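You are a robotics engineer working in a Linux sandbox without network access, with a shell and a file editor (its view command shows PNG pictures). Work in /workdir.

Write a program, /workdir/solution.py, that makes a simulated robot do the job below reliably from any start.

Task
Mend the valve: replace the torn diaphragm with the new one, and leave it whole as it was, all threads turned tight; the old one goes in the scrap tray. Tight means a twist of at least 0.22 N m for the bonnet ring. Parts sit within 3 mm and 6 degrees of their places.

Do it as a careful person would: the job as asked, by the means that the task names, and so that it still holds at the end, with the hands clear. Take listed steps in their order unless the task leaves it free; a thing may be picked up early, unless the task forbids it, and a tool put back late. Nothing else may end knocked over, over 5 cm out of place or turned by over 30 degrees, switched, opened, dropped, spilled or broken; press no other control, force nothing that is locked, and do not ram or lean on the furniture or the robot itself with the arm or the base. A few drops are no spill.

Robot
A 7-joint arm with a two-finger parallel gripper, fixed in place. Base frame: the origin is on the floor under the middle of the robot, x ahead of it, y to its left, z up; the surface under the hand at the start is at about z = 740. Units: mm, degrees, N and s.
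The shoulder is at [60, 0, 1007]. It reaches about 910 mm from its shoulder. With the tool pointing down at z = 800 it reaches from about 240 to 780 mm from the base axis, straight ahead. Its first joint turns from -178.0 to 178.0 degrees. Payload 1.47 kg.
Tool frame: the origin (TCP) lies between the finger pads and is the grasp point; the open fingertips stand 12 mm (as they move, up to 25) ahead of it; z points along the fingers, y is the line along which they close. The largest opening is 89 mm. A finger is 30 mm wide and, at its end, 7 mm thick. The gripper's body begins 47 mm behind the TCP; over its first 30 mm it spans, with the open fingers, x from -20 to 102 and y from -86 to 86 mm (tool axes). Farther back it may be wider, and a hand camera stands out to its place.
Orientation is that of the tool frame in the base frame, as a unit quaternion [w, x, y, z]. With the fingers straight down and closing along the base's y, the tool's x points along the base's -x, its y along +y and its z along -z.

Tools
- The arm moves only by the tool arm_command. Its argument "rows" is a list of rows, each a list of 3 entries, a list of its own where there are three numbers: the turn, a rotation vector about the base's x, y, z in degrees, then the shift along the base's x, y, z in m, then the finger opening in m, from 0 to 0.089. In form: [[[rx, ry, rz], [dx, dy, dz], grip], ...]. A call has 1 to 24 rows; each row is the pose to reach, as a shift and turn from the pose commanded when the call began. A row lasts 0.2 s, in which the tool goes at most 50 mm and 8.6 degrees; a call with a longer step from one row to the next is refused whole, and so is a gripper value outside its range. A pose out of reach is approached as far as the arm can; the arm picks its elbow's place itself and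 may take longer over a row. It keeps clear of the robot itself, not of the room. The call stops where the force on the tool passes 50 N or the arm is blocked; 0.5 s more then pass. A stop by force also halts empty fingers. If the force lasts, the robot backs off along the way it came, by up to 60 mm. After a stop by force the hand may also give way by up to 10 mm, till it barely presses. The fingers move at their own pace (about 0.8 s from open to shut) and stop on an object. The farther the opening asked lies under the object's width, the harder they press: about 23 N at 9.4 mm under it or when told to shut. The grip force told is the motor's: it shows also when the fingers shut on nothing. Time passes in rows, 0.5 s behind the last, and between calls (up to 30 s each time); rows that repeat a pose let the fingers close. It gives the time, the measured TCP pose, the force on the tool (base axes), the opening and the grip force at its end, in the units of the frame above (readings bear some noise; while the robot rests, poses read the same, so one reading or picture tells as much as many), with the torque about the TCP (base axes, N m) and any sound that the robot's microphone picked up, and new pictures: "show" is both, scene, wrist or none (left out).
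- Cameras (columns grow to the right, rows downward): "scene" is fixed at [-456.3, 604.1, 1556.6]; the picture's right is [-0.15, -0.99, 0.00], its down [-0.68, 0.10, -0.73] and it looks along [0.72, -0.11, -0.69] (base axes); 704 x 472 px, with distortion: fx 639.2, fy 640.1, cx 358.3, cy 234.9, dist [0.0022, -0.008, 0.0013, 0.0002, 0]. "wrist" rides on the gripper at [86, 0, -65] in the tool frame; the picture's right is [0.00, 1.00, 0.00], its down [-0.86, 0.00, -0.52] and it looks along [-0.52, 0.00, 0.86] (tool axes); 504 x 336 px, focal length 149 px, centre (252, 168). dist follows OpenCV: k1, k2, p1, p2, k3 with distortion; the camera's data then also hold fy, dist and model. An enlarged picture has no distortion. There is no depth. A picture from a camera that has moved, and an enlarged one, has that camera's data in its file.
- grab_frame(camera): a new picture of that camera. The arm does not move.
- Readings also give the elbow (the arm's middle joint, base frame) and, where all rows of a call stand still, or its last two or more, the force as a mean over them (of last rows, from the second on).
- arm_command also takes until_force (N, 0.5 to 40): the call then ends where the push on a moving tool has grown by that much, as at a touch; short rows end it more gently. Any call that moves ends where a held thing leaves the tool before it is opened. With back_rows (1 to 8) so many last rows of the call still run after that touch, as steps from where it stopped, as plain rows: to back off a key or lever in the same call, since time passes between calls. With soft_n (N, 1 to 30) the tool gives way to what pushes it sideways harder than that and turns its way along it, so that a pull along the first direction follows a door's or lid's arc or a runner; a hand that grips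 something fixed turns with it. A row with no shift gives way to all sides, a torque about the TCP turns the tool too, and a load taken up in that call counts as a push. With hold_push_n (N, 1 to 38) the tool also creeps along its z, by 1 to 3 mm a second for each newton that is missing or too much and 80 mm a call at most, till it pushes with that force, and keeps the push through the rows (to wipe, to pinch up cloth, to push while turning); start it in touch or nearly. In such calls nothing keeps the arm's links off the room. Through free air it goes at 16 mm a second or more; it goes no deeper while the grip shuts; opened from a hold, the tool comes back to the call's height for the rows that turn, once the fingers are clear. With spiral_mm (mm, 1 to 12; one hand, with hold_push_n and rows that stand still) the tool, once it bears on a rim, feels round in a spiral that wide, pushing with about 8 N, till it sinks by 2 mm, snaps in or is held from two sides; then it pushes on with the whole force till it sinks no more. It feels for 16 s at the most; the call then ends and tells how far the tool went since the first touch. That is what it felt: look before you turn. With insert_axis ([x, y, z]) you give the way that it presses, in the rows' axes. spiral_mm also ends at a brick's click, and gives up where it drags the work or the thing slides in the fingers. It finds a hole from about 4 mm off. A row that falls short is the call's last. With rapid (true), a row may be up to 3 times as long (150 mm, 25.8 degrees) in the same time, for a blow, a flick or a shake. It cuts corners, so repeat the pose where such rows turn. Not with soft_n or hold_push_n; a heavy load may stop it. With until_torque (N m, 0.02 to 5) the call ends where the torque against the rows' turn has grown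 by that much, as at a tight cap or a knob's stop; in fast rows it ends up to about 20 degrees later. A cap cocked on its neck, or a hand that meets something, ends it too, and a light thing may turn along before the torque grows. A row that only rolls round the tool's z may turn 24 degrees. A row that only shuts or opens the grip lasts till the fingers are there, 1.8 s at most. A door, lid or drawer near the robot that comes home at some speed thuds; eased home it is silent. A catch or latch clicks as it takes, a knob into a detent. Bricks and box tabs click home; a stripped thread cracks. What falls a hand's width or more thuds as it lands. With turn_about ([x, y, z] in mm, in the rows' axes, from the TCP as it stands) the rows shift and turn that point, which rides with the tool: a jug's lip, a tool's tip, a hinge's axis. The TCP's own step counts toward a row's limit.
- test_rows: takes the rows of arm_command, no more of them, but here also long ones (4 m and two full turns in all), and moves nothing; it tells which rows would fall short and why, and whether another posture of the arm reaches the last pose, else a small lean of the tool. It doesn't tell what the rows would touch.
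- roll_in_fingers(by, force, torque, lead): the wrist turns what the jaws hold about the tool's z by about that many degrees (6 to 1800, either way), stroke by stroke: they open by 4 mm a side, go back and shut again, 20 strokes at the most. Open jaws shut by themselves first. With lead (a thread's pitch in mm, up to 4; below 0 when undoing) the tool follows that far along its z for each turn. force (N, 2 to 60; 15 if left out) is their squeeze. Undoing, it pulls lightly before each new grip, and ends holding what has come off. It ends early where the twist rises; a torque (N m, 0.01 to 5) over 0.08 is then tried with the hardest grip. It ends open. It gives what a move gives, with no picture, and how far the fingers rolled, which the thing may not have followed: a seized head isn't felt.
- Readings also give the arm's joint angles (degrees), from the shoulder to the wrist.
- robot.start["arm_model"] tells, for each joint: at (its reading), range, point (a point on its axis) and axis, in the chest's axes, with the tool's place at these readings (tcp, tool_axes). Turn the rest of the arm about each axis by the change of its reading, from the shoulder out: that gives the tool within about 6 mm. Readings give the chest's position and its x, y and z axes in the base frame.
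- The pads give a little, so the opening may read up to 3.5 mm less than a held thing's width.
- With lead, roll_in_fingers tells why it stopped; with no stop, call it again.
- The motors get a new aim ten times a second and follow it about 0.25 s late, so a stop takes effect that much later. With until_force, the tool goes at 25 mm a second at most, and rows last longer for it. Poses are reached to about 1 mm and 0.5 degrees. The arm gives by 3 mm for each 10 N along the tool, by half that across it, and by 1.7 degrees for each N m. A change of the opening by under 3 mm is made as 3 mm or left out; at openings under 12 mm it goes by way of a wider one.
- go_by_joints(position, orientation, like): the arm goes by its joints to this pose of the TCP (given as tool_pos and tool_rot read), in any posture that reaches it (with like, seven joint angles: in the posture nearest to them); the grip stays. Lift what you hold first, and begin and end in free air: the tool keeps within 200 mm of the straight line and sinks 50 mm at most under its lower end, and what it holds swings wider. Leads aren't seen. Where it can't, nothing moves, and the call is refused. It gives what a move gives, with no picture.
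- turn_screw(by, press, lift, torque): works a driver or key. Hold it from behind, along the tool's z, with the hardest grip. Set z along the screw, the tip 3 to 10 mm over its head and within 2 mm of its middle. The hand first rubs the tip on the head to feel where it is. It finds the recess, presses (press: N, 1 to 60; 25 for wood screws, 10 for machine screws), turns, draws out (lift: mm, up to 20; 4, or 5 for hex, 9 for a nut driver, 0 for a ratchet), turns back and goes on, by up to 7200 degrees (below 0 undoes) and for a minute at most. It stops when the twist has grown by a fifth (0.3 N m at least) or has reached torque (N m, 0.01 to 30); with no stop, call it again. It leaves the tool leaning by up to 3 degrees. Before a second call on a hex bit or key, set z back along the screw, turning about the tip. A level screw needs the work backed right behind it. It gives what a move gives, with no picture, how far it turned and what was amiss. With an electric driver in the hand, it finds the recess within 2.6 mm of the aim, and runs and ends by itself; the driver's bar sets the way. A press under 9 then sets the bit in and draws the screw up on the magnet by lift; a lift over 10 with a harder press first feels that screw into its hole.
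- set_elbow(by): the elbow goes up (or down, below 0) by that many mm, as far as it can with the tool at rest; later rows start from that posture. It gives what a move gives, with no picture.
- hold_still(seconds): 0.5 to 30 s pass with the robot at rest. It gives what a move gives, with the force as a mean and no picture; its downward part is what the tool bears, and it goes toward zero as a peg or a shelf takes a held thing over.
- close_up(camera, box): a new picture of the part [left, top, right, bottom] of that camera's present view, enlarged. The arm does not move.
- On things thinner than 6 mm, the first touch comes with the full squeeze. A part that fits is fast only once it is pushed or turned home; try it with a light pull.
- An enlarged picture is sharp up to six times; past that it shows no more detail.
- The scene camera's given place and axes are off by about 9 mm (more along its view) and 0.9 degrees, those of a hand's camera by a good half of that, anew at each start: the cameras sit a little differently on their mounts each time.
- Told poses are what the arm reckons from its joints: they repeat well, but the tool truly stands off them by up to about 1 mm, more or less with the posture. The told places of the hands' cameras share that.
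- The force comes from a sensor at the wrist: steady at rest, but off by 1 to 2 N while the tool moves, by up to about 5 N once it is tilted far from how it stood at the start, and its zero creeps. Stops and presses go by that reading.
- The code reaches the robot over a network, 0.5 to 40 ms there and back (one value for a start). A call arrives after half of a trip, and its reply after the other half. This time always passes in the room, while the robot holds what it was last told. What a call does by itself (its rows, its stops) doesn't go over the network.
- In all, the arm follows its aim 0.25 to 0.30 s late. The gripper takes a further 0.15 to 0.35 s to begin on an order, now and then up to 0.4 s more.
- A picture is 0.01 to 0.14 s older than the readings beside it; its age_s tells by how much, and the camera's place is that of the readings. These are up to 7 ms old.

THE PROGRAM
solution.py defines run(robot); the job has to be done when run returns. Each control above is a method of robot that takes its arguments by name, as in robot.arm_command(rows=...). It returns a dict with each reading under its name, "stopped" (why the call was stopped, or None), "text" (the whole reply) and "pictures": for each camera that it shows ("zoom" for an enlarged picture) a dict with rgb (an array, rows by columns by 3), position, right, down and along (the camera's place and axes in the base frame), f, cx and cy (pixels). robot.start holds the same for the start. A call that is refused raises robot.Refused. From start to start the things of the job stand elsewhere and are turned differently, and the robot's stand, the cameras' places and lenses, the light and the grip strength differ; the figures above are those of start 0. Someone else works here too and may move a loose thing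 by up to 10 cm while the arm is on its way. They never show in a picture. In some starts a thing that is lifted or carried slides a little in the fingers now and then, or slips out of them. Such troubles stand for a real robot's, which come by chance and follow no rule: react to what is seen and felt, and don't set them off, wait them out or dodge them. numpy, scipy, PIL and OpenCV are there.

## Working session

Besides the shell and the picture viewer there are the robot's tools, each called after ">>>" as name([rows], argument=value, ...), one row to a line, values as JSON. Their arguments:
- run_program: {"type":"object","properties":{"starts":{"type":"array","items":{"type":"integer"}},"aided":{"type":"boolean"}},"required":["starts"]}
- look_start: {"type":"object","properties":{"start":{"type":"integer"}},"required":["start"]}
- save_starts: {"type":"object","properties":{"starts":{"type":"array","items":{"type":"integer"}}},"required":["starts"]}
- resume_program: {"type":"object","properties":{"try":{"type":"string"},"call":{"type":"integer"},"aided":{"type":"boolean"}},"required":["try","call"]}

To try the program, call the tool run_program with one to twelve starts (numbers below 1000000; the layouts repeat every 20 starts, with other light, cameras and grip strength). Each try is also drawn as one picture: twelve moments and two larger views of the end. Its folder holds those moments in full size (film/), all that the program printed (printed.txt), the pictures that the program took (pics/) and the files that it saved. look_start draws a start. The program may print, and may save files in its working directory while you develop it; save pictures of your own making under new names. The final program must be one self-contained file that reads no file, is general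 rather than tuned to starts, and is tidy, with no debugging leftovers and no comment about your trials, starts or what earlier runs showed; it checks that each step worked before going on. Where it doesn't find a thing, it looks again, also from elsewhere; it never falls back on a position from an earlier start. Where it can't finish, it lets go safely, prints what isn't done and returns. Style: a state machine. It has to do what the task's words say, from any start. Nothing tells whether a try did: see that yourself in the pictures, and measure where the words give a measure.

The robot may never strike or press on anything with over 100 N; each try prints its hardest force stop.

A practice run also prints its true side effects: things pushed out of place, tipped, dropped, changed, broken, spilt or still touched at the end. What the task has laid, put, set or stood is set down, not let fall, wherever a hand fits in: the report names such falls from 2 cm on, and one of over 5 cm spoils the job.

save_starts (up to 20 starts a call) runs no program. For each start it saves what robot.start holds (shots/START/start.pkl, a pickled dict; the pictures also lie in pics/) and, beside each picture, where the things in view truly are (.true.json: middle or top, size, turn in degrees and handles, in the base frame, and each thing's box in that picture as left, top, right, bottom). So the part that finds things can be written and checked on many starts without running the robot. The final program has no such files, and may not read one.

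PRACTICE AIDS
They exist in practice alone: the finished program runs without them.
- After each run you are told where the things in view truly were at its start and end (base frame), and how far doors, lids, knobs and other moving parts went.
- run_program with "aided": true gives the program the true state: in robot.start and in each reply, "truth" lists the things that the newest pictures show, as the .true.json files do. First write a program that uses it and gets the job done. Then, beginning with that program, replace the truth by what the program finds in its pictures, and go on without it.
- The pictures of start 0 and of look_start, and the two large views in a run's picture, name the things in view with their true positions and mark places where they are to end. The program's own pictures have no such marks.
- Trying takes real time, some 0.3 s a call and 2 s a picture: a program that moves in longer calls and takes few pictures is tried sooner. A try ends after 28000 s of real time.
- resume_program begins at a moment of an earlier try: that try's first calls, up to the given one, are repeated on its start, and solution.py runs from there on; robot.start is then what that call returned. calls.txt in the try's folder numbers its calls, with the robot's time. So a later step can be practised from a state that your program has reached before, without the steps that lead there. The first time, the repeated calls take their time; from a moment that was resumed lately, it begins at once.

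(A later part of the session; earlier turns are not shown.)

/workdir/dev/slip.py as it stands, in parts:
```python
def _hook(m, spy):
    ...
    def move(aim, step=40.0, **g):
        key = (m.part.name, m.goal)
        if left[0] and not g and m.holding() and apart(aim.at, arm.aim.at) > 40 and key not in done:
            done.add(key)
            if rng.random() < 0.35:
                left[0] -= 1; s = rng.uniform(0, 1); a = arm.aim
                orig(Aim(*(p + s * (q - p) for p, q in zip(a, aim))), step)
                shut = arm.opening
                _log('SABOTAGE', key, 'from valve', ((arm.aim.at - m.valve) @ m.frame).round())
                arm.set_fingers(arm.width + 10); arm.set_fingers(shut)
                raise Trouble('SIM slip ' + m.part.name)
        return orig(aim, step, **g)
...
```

>>> run_program(starts=[100,112,114,119,123,124,125,126,127,128,129,130], aided=true)

```text
start 100: the program ran to its end; ended at 750 s after 387 calls; force stops 0; side effects: none; picture: runs/032_start100/film.png
truly, at the start (base frame, mm): new diaphragm middle [140.0, 676.0, 749.0], turned -110.0 degrees; valve bonnet middle [219.0, 502.0, 832.0], turned -45.0 degrees; bonnet ring middle [219.0, 502.0, 811.0], turned -45.0 degrees; scrap tray top [396.0, 283.0, 744.0], turned -45.0 degrees; scrap tray middle [396.0, 283.0, 750.0], turned -45.0 degrees
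truly, at the end (base frame, mm): valve bonnet middle [219.0, 502.0, 832.0], turned -43.0 degrees; bonnet ring middle [219.0, 502.0, 810.0], turned -5.0 degrees; torn diaphragm middle [392.0, 283.0, 753.0], turned -45.0 degrees; scrap tray top [396.0, 283.0, 744.0], turned -45.0 degrees; valve leaflet middle [218.0, 812.0, 873.0], turned -45.0 degrees; pickling jar leaflet middle [531.0, 503.0, 873.0], turned 135.0 degrees; scrap tray middle [396.0, 283.0, 750.0], turned -45.0 degrees
park: SIM slip bonnet ring
park: SIM slip spring
insert: SIM slip new diaphragm
The bonnet ring bears a twist of 0.38 N m.
The valve is mended.

start 112: the program ran to its end; ended at 322 s after 127 calls; force stops 0; side effects: sv spring on the floor; picture: runs/032_start112/film.png
truly, at the start (base frame, mm): new diaphragm middle [9.0, 556.0, 749.0], turned 116.0 degrees; valve bonnet middle [184.0, 537.0, 832.0], turned -45.0 degrees; bonnet ring middle [184.0, 537.0, 811.0], turned -45.0 degrees; scrap tray top [361.0, 318.0, 744.0], turned -45.0 degrees
truly, at the end (base frame, mm): new diaphragm middle [9.0, 556.0, 749.0], turned 116.0 degrees; support ring middle [184.0, 537.0, 814.0], turned -45.0 degrees; valve bonnet middle [180.0, 406.0, 760.0], turned -45.0 degrees; bonnet ring middle [117.0, 470.0, 751.0], turned 173.0 degrees; torn diaphragm middle [184.0, 537.0, 813.0], turned -45.0 degrees; scrap tray top [361.0, 318.0, 744.0], turned -45.0 degrees; scrap tray middle [361.0, 318.0, 750.0], turned -45.0 degrees; pickling jar leaflet middle [496.0, 538.0, 873.0], turned 135.0 degrees
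park: SIM slip spring
Stopped: the spring isn't to be found. Not done: spring to the table, support ring to the table, torn diaphragm to the tray, new diaphragm to the valve, support ring to the valve, spring to the valve, bonnet to the valve, bonnet ring to the valve.

start 114: the program ran to its end; ended at 940 s after 391 calls; force stops 0; side effects: sv bonnet on the floor; picture: runs/032_start114/film.png
truly, at the start (base frame, mm): new diaphragm middle [473.0, 503.0, 749.0], turned -53.0 degrees; valve bonnet middle [560.0, 350.0, 832.0], turned -90.0 degrees; bonnet ring middle [560.0, 350.0, 811.0], turned -90.0 degrees; scrap tray top [530.0, 70.0, 744.0], turned -90.0 degrees; scrap tray middle [530.0, 70.0, 750.0], turned -90.0 degrees
truly, at the end (base frame, mm): new diaphragm middle [473.0, 503.0, 749.0], turned -53.0 degrees; support ring middle [560.0, 350.0, 814.0], turned -90.0 degrees; valve spring middle [560.0, 350.0, 820.0], turned -90.0 degrees; valve bonnet middle [491.0, 295.0, 20.0], turned -84.0 degrees; bonnet ring middle [465.0, 353.0, 751.0], turned 49.0 degrees; torn diaphragm middle [560.0, 350.0, 813.0], turned -90.0 degrees; scrap tray top [530.0, 70.0, 744.0], turned -90.0 degrees; scrap tray middle [530.0, 70.0, 750.0], turned -90.0 degrees; pickling jar leaflet middle [781.0, 130.0, 873.0], turned 90.0 degrees
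park: SIM slip bonnet ring
park: SIM slip bonnet
lift: the bonnet has left the fingers
locate: the arm fell short of its aim
Stopped: the bonnet isn't to be found. Not done: bonnet to the table, spring to the table, support ring to the table, torn diaphragm to the tray, new diaphragm to the valve, support ring to the valve, spring to the valve, bonnet to the valve, bonnet ring to the valve.

start 119: the program ran to its end; ended at 858 s after 465 calls; force stops 0; side effects: none; picture: runs/032_start119/film.png
truly, at the start (base frame, mm): new diaphragm middle [64.0, 536.0, 749.0], turned -82.0 degrees; valve bonnet middle [255.0, 537.0, 832.0], turned -45.0 degrees; bonnet ring middle [255.0, 537.0, 811.0], turned -45.0 degrees; scrap tray top [431.0, 318.0, 744.0], turned -45.0 degrees; scrap tray middle [431.0, 318.0, 750.0], turned -45.0 degrees; pickling jar leaflet middle [567.0, 538.0, 873.0], turned 135.0 degrees
truly, at the end (base frame, mm): valve bonnet middle [254.0, 538.0, 832.0], turned -45.0 degrees; bonnet ring middle [255.0, 537.0, 810.0], turned -92.0 degrees; torn diaphragm middle [423.0, 317.0, 753.0], turned -84.0 degrees; scrap tray top [431.0, 318.0, 744.0], turned -45.0 degrees; valve leaflet middle [254.0, 848.0, 873.0], turned -45.0 degrees; pickling jar leaflet middle [567.0, 538.0, 873.0], turned 135.0 degrees; scrap tray middle [431.0, 318.0, 750.0], turned -45.0 degrees
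park: SIM slip bonnet ring
discard: SIM slip torn diaphragm
insert: SIM slip new diaphragm
insert: stopped in row 4: the held thing left the tool; the commanded pose is now the measured one
The bonnet ring bears a twist of 0.39 N m.
The valve is mended.

start 123: the program ran to its end; ended at 624 s after 311 calls; force stops 0; side effects: none; picture: runs/032_start123/film.png
truly, at the start (base frame, mm): new diaphragm middle [55.0, 596.0, 749.0], turned -5.0 degrees; valve bonnet middle [219.0, 502.0, 832.0], turned -45.0 degrees; bonnet ring middle [219.0, 502.0, 811.0], turned -45.0 degrees; scrap tray top [133.0, 438.0, 744.0], turned -35.0 degrees; scrap tray middle [133.0, 438.0, 750.0], turned -35.0 degrees
truly, at the end (base frame, mm): new diaphragm middle [55.0, 596.0, 749.0], turned -5.0 degrees; valve bonnet middle [219.0, 502.0, 832.0], turned -45.0 degrees; bonnet ring middle [168.0, 154.0, 56.0], turned -111.0 degrees; scrap tray top [133.0, 438.0, 744.0], turned -35.0 degrees; scrap tray middle [133.0, 438.0, 750.0], turned -35.0 degrees
park: SIM slip bonnet ring
Stopped: the bonnet ring isn't to be found. Not done: bonnet ring to the table, bonnet to the table, spring to the table, support ring to the table, torn diaphragm to the tray, new diaphragm to the valve, support ring to the valve, spring to the valve, bonnet to the valve, bonnet ring to the valve.

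start 124: the program ran to its end; ended at 1076 s after 538 calls; force stops 0; side effects: none; picture: runs/032_start124/film.png
truly, at the start (base frame, mm): new diaphragm middle [374.0, 229.0, 749.0], turned 129.0 degrees; valve bonnet middle [460.0, 150.0, 832.0], turned -90.0 degrees; bonnet ring middle [460.0, 150.0, 811.0], turned -90.0 degrees; scrap tray top [430.0, -130.0, 744.0], turned -90.0 degrees; scrap tray middle [430.0, -130.0, 750.0], turned -90.0 degrees; pickling jar leaflet middle [681.0, -70.0, 873.0], turned 90.0 degrees
truly, at the end (base frame, mm): valve bonnet middle [459.0, 150.0, 832.0], turned -87.0 degrees; bonnet ring middle [460.0, 150.0, 810.0], turned -50.0 degrees; torn diaphragm middle [431.0, -130.0, 753.0], turned -101.0 degrees; scrap tray top [430.0, -130.0, 744.0], turned -90.0 degrees; valve leaflet middle [679.0, 370.0, 873.0], turned -90.0 degrees; pickling jar leaflet middle [681.0, -70.0, 873.0], turned 90.0 degrees; scrap tray middle [430.0, -130.0, 750.0], turned -90.0 degrees
park: SIM slip bonnet
insert: SIM slip new diaphragm
insert: SIM slip spring
lift: the spring has left the fingers
The bonnet ring bears a twist of 0.37 N m.
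The valve is mended.

start 125: the program ran to its end; ended at 777 s after 447 calls; force stops 0; side effects: none; picture: runs/032_start125/film.png
truly, at the start (base frame, mm): new diaphragm middle [73.0, 535.0, 749.0], turned 8.0 degrees; valve bonnet middle [255.0, 537.0, 832.0], turned -45.0 degrees; bonnet ring middle [255.0, 537.0, 811.0], turned -45.0 degrees; scrap tray top [431.0, 318.0, 744.0], turned -45.0 degrees; scrap tray middle [431.0, 318.0, 750.0], turned -45.0 degrees; pickling jar leaflet middle [567.0, 538.0, 873.0], turned 135.0 degrees
truly, at the end (base frame, mm): new diaphragm middle [73.0, 535.0, 749.0], turned 8.0 degrees; support ring middle [255.0, 537.0, 814.0], turned -45.0 degrees; valve spring middle [255.0, 537.0, 820.0], turned -45.0 degrees; valve bonnet middle [220.0, 475.0, 760.0], turned 77.0 degrees; bonnet ring middle [165.0, 476.0, 751.0], turned -151.0 degrees; scrap tray top [431.0, 318.0, 744.0], turned -45.0 degrees; valve leaflet middle [229.0, 823.0, 873.0], turned -47.0 degrees; scrap tray middle [431.0, 318.0, 750.0], turned -45.0 degrees
park: SIM slip bonnet
locate: the bonnet doesn't come to rest
locate: the bonnet doesn't come to rest
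locate: the bonnet doesn't come to rest
locate: the bonnet doesn't come to rest
locate: the bonnet doesn't come to rest
locate: the bonnet doesn't come to rest
locate: the bonnet doesn't come to rest
locate: the bonnet doesn't come to rest
Stopped: the bonnet doesn't come to rest. Not done: bonnet to the table, spring to the table, support ring to the table, torn diaphragm to the tray, new diaphragm to the valve, support ring to the valve, spring to the valve, bonnet to the valve, bonnet ring to the valve.

start 126: the program ran to its end; ended at 307 s after 144 calls; force stops 0; side effects: none; picture: runs/032_start126/film.png
truly, at the start (base frame, mm): new diaphragm middle [398.0, 498.0, 749.0], turned 156.0 degrees; valve bonnet middle [460.0, 300.0, 832.0], turned -90.0 degrees; bonnet ring middle [460.0, 300.0, 811.0], turned -90.0 degrees; scrap tray top [430.0, 20.0, 744.0], turned -90.0 degrees; scrap tray middle [430.0, 20.0, 750.0], turned -90.0 degrees; pickling jar leaflet middle [681.0, 80.0, 873.0], turned 90.0 degrees
truly, at the end (base frame, mm): new diaphragm middle [398.0, 498.0, 749.0], turned 156.0 degrees; support ring middle [460.0, 300.0, 814.0], turned -89.0 degrees; valve bonnet middle [450.0, 290.0, 836.0], turned -82.0 degrees; bonnet ring middle [365.0, 301.0, 751.0], turned -70.0 degrees; scrap tray top [430.0, 20.0, 744.0], turned -90.0 degrees; scrap tray middle [430.0, 20.0, 750.0], turned -90.0 degrees; pickling jar leaflet middle [681.0, 80.0, 873.0], turned 90.0 degrees
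park: SIM slip bonnet ring
park: SIM slip bonnet
Stopped: the bonnet isn't to be found. Not done: bonnet to the table, spring to the table, support ring to the table, torn diaphragm to the tray, new diaphragm to the valve, support ring to the valve, spring to the valve, bonnet to the valve, bonnet ring to the valve.

start 127: the program ran to its end; ended at 1376 s after 679 calls; force stops 0; side effects: sv bonnet on the floor; picture: runs/032_start127/film.png
truly, at the start (base frame, mm): new diaphragm middle [101.0, 509.0, 749.0], turned -73.0 degrees; valve bonnet middle [113.0, 608.0, 832.0], turned -45.0 degrees; bonnet ring middle [113.0, 608.0, 811.0], turned -45.0 degrees; scrap tray top [290.0, 389.0, 744.0], turned -45.0 degrees; scrap tray middle [290.0, 389.0, 750.0], turned -45.0 degrees; pickling jar leaflet middle [425.0, 609.0, 873.0], turned 135.0 degrees
truly, at the end (base frame, mm): new diaphragm middle [101.0, 509.0, 749.0], turned -73.0 degrees; support ring middle [113.0, 608.0, 814.0], turned -45.0 degrees; valve spring middle [113.0, 608.0, 820.0], turned -45.0 degrees; bonnet ring middle [22.0, 488.0, 751.0], turned -122.0 degrees; torn diaphragm middle [113.0, 608.0, 813.0], turned -45.0 degrees; scrap tray top [290.0, 389.0, 744.0], turned -45.0 degrees; scrap tray middle [290.0, 389.0, 750.0], turned -45.0 degrees; pickling jar leaflet middle [425.0, 609.0, 873.0], turned 135.0 degrees
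park: SIM slip bonnet
locate: the bonnet doesn't come to rest
locate: the bonnet doesn't come to rest
locate: the bonnet doesn't come to rest
locate: the bonnet doesn't come to rest
locate: the bonnet doesn't come to rest
locate: the bonnet doesn't come to rest
locate: the bonnet doesn't come to rest
locate: the bonnet doesn't come to rest
locate: the bonnet doesn't come to rest
locate: the bonnet doesn't come to rest
locate: the bonnet doesn't come to rest
Stopped: the bonnet doesn't come to rest. Not done: bonnet to the table, spring to the table, support ring to the table, torn diaphragm to the tray, new diaphragm to the valve, support ring to the valve, spring to the valve, bonnet to the valve, bonnet ring to the valve.

start 128: the program ran to its end; ended at 976 s after 571 calls; force stops 0; side effects: none; picture: runs/032_start128/film.png
truly, at the start (base frame, mm): new diaphragm middle [372.0, 434.0, 749.0], turned 76.0 degrees; valve bonnet middle [510.0, 200.0, 832.0], turned -90.0 degrees; bonnet ring middle [510.0, 200.0, 811.0], turned -90.0 degrees; scrap tray top [480.0, -80.0, 744.0], turned -90.0 degrees; scrap tray middle [480.0, -80.0, 750.0], turned -90.0 degrees; pickling jar leaflet middle [731.0, -20.0, 873.0], turned 90.0 degrees
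truly, at the end (base frame, mm): valve bonnet middle [510.0, 200.0, 832.0], turned -90.0 degrees; bonnet ring middle [427.0, 202.0, 769.0], turned -121.0 degrees; torn diaphragm middle [474.0, -80.0, 754.0], turned 121.0 degrees; scrap tray middle [480.0, -80.0, 750.0], turned -90.0 degrees; valve leaflet middle [729.0, 420.0, 873.0], turned -90.0 degrees; pickling jar leaflet middle [731.0, -20.0, 873.0], turned 90.0 degrees
discard: SIM slip torn diaphragm
grip: the fingers met something beside the torn diaphragm
discard: the torn diaphragm met no surface
discard: the torn diaphragm met no surface
discard: the torn diaphragm met no surface
discard: the torn diaphragm met no surface
discard: the torn diaphragm met no surface
insert: SIM slip bonnet ring
Stopped: the bonnet ring can't be brought to the valve. Not done: bonnet ring to the valve.

start 129: the program ran to its end; ended at 1127 s after 494 calls; force stops 0; side effects: sv support on the floor; picture: runs/032_start129/film.png
truly, at the start (base frame, mm): new diaphragm middle [194.0, 544.0, 749.0], turned 152.0 degrees; valve bonnet middle [325.0, 537.0, 832.0], turned -45.0 degrees; bonnet ring middle [325.0, 537.0, 811.0], turned -45.0 degrees; scrap tray top [502.0, 318.0, 744.0], turned -45.0 degrees; scrap tray middle [502.0, 318.0, 750.0], turned -45.0 degrees; pickling jar leaflet middle [637.0, 538.0, 873.0], turned 135.0 degrees
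truly, at the end (base frame, mm): new diaphragm middle [194.0, 544.0, 749.0], turned 152.0 degrees; valve spring middle [120.0, 610.0, 753.0], turned -147.0 degrees; valve bonnet middle [322.0, 407.0, 760.0], turned -44.0 degrees; bonnet ring middle [258.0, 471.0, 751.0], turned -155.0 degrees; torn diaphragm middle [325.0, 537.0, 813.0], turned -45.0 degrees; scrap tray top [502.0, 318.0, 744.0], turned -45.0 degrees; valve leaflet middle [325.0, 848.0, 873.0], turned -45.0 degrees; pickling jar leaflet middle [637.0, 538.0, 873.0], turned 135.0 degrees; scrap tray middle [502.0, 318.0, 750.0], turned -45.0 degrees; pickling jar middle [637.0, 848.0, 797.0], turned 135.0 degrees
park: SIM slip spring
park: SIM slip support ring
Stopped: the support ring isn't to be found. Not done: support ring to the table, torn diaphragm to the tray, new diaphragm to the valve, support ring to the valve, spring to the valve, bonnet to the valve, bonnet ring to the valve.

start 130: the program ran to its end; ended at 247 s after 106 calls; force stops 0; side effects: none; picture: runs/032_start130/film.png
truly, at the start (base frame, mm): new diaphragm middle [536.0, 510.0, 749.0], turned -169.0 degrees; valve bonnet middle [460.0, 300.0, 832.0], turned -90.0 degrees; bonnet ring middle [460.0, 300.0, 811.0], turned -90.0 degrees; scrap tray top [430.0, 20.0, 744.0], turned -90.0 degrees; pickling jar leaflet middle [681.0, 80.0, 873.0], turned 90.0 degrees; scrap tray middle [430.0, 20.0, 750.0], turned -90.0 degrees
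truly, at the end (base frame, mm): new diaphragm middle [536.0, 510.0, 749.0], turned -169.0 degrees; support ring middle [460.0, 300.0, 814.0], turned -90.0 degrees; valve bonnet middle [449.0, 289.0, 836.0], turned -82.0 degrees; bonnet ring middle [366.0, 301.0, 751.0], turned 123.0 degrees; scrap tray top [430.0, 20.0, 744.0], turned -90.0 degrees; scrap tray middle [430.0, 20.0, 750.0], turned -90.0 degrees; pickling jar leaflet middle [681.0, 80.0, 873.0], turned 90.0 degrees
park: SIM slip bonnet
Stopped: the bonnet isn't to be found. Not done: bonnet to the table, spring to the table, support ring to the table, torn diaphragm to the tray, new diaphragm to the valve, support ring to the valve, spring to the valve, bonnet to the valve, bonnet ring to the valve.
```

```bash
cd /workdir; grep -H SABOT runs/032*/trace.txt | sed 's/runs.032_start//; s/.trace.txt:SABOTAGE//; s/from valve//' | paste - - ; for s in 112 114 123 125 126 127 129; do echo == $s; n=$(grep -c SABOT runs/032_start$s/trace.txt); awk '/SABOT/{n++} n>='$n runs/032_start$s/trace.txt | grep -E "see_|PRINT|STATE (grip|park|check)" | sed 's/cpu.*//' | cut -c1-135 | head -9; done
```

```text
100 ('bonnet ring', 'table')  [-93.  15.  80.]	100 ('spring', 'table')  [-76. 108.  72.]
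100 ('new diaphragm', 'valve')  [ 30. 180.  64.]	112 ('spring', 'table')  [-6. 23. 72.]
114 ('bonnet ring', 'table')  [-16.   0.  79.]	114 ('bonnet', 'table')  [-61. -57.  65.]
119 ('bonnet ring', 'table')  [-16.  -0.  79.]	119 ('torn diaphragm', 'tray')  [ -12. -111.   64.]
119 ('new diaphragm', 'valve')  [-111.  108.   64.]	123 ('bonnet ring', 'table')  [-21. -21.  79.]
124 ('bonnet', 'table')  [-76. -84.  66.]	124 ('new diaphragm', 'valve')  [-77.  69.  64.]
124 ('spring', 'valve')  [-95. 164.  71.]	125 ('bonnet', 'table')  [-83. -79.  64.]
126 ('bonnet ring', 'table')  [-31.   0.  79.]	126 ('bonnet', 'table')  [-10.  -9.  65.]
127 ('bonnet', 'table')  [-35.  55.  64.]	128 ('torn diaphragm', 'tray')  [ -8. -92.  65.]
128 ('bonnet ring', 'valve')  [-23.  -1.  79.]	129 ('spring', 'table')  [-41. 163.  71.]
129 ('support ring', 'table')  [-28. -39.  61.]	130 ('bonnet', 'table')  [-9. -9. 64.]
== 112
PRINT park: SIM slip spring
   see_in_valve q 0.33 at [183.2 541.7 812.4] tilt 20.6 TRUE [-150.0, 413.0, 9.0] tilt 90 yaw -34.0 
   see_in_valve q 0.37 at [178.4 538.2 825.1] tilt 36.9 TRUE [-150.0, 413.0, 9.0] tilt 90 yaw -34.0 
   see_resting q 0.25 at [207.2 541.2 752. ] tilt 0.0 TRUE [-150.0, 413.0, 9.0] tilt 90 yaw -34.0 
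   see_resting q 0.15 at [128.9 511.2 740. ] tilt 0.0 TRUE [-150.0, 413.0, 9.0] tilt 90 yaw -34.0 
   see_resting q 0.17 at [143.9 432.8 749. ] tilt 90.9 TRUE [-150.0, 413.0, 9.0] tilt 90 yaw -34.0 
   see_resting q 0.12 at [134.2 531.5 752. ] tilt 0.0 TRUE [-150.0, 413.0, 9.0] tilt 90 yaw -34.0 
PRINT Stopped: the spring isn't to be found. Not done: spring to the table, support ring to the table, torn diaphragm to the tray, new 
== 114
PRINT park: SIM slip bonnet
   see_resting q 0.35 at [578.4 333.3 740. ] tilt 0.0 TRUE [491.0, 295.0, 20.0] tilt 0 yaw -84.0 
   see_resting none TRUE [491.0, 295.0, 20.0] tilt 0 yaw -84.0 
   see_resting none TRUE [491.0, 295.0, 20.0] tilt 0 yaw -84.0 
   see_resting q 0.38 at [532.4 304.6 782.9] tilt 123.6 TRUE [491.0, 295.0, 20.0] tilt 0 yaw -84.0 
   see_resting q 0.29 at [541.6 304.5 782.9] tilt 124.3 TRUE [491.0, 295.0, 20.0] tilt 0 yaw -84.0 
   see_in_valve q 0.15 at [559.4 349.2 812. ] tilt 0.1 TRUE [491.0, 295.0, 20.0] tilt 0 yaw -84.0 
   see_in_valve q 0.19 at [561.  349.6 812. ] tilt 0.1 TRUE [491.0, 295.0, 20.0] tilt 0 yaw -84.0 
   see_resting q 0.35 at [578.7 333.9 740. ] tilt 0.0 TRUE [491.0, 295.0, 20.0] tilt 0 yaw -84.0 
== 123
PRINT park: SIM slip bonnet ring
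   see_in_valve q 0.30 at [221.6 511.4 800.5] tilt 19.7 TRUE [168.0, 154.0, 56.0] tilt 180 yaw -111.0 
   see_in_valve q 0.34 at [230.5 505.2 818.2] tilt 35.9 TRUE [168.0, 154.0, 56.0] tilt 180 yaw -111.0 
   see_resting none TRUE [168.0, 154.0, 56.0] tilt 180 yaw -111.0 
   see_resting q 0.14 at [197.7 475.5 772.9] tilt 89.5 TRUE [168.0, 154.0, 56.0] tilt 180 yaw -111.0 
   see_resting q 0.24 at [183.3 163.7 768.9] tilt 89.9 TRUE [168.0, 154.0, 56.0] tilt 180 yaw -111.0 
   see_resting q 0.35 at [238.1 163.3 768.9] tilt 89.9 TRUE [168.0, 154.0, 56.0] tilt 180 yaw -111.0 
   see_resting q 0.17 at [173.9 215.5 740. ] tilt 0.0 TRUE [168.0, 154.0, 56.0] tilt 180 yaw -111.0 
   see_resting q 0.24 at [224.5 116.2 768.9] tilt 90.7 TRUE [168.0, 154.0, 56.0] tilt 180 yaw -111.0 
== 125
PRINT park: SIM slip bonnet
   see_resting q 0.52 at [278.4 541.4 752. ] tilt 0.0 TRUE [220.0, 475.0, 760.0] tilt 123 yaw 77.0 
   see_resting q 0.58 at [153.8 475.5 780.1] tilt 178.4 TRUE [220.0, 475.0, 760.0] tilt 123 yaw 77.0 
   see_resting q 0.61 at [144.7 479.2 779.8] tilt 179.8 TRUE [220.0, 475.0, 760.0] tilt 123 yaw 77.0 
   see_resting q 0.39 at [135.8 471.2 770.9] tilt 127.1 TRUE [220.0, 475.0, 760.0] tilt 123 yaw 77.0 
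   see_resting q 0.51 at [143.2 466.9 770.7] tilt 118.3 TRUE [220.0, 475.0, 760.0] tilt 123 yaw 77.0 
   see_resting q 0.64 at [148.7 469.6 779.6] tilt 179.7 TRUE [220.0, 475.0, 760.0] tilt 123 yaw 77.0 
   see_resting q 0.38 at [135.4 471.7 770.8] tilt 124.3 TRUE [220.0, 475.0, 760.0] tilt 123 yaw 77.0 
   see_resting q 0.68 at [148.3 478.4 779.9] tilt 179.5 TRUE [220.0, 475.0, 760.0] tilt 123 yaw 77.0 
== 126
PRINT park: SIM slip bonnet
   see_in_valve q 0.24 at [452.2 295.4 823.7] tilt 11.9 TRUE [450.0, 290.0, 836.0] tilt 22 yaw -82.0 
   see_in_valve q 0.26 at [455.5 297.3 820.3] tilt 9.4 TRUE [450.0, 290.0, 836.0] tilt 22 yaw -82.0 
   see_resting none TRUE [450.0, 290.0, 836.0] tilt 22 yaw -82.0 
   see_resting none TRUE [450.0, 290.0, 836.0] tilt 22 yaw -82.0 
   see_resting none TRUE [450.0, 290.0, 836.0] tilt 22 yaw -82.0 
   see_resting q 0.19 at [481.8 287.2 752. ] tilt 0.0 TRUE [450.0, 290.0, 836.0] tilt 22 yaw -82.0 
   see_resting q 0.33 at [484.3 285.3 782.8] tilt 124.8 TRUE [450.0, 290.0, 836.0] tilt 22 yaw -82.0 
   see_resting none TRUE [450.0, 290.0, 836.0] tilt 22 yaw -82.0 
== 127
PRINT park: SIM slip bonnet
   see_resting q 0.34 at [139.8 611.5 740. ] tilt 0.0 TRUE [-808.0, 90.0, 22.0] tilt 98 yaw 69.0 
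   see_resting q 0.73 at [ 14.5 483.6 780.1] tilt 175.6 TRUE [-807.0, 90.0, 22.0] tilt 98 yaw 69.0 
   see_resting q 0.59 at [ -0.9 480.1 770.6] tilt 127.0 TRUE [-807.0, 90.0, 22.0] tilt 98 yaw 69.0 
   see_resting q 0.57 at [  8.4 482.2 780.2] tilt 178.7 TRUE [-807.0, 90.0, 22.0] tilt 98 yaw 69.0 
   see_resting q 0.41 at [ -4.3 480.5 764.6] tilt 97.4 TRUE [-807.0, 90.0, 22.0] tilt 98 yaw 69.0 
   see_resting q 0.50 at [ 42.4 494.9 770.8] tilt 121.8 TRUE [-807.0, 90.0, 22.0] tilt 98 yaw 69.0 
   see_resting q 0.49 at [  1.3 478.4 770.8] tilt 122.3 TRUE [-807.0, 90.0, 22.0] tilt 98 yaw 69.0 
   see_resting q 0.49 at [ 42.3 496.1 770.8] tilt 121.4 TRUE [-807.0, 90.0, 22.0] tilt 98 yaw 69.0 
== 129
PRINT park: SIM slip support ring
   see_in_valve q 0.40 at [323.5 538.4 805.2] tilt 14.4 TRUE [136.0, 768.0, 7.0] tilt 0 yaw 96.0 
   see_in_valve q 0.39 at [319.7 542.5 806.5] tilt 6.6 TRUE [136.0, 768.0, 7.0] tilt 0 yaw 96.0 
   see_resting none TRUE [136.0, 768.0, 7.0] tilt 0 yaw 96.0 
   see_resting q 0.34 at [350.2 547.4 752. ] tilt 0.0 TRUE [136.0, 768.0, 7.0] tilt 0 yaw 96.0 
   see_resting none TRUE [136.0, 768.0, 7.0] tilt 0 yaw 96.0 
   see_resting q 0.28 at [361.2 513.3 770.1] tilt 90.2 TRUE [136.0, 768.0, 7.0] tilt 0 yaw 96.0 
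   see_resting q 0.34 at [333.3 560.9 752. ] tilt 0.0 TRUE [136.0, 768.0, 7.0] tilt 0 yaw 96.0 
   see_resting q 0.34 at [345.  555.6 758.4] tilt 24.2 TRUE [136.0, 768.0, 7.0] tilt 0 yaw 96.0 
```

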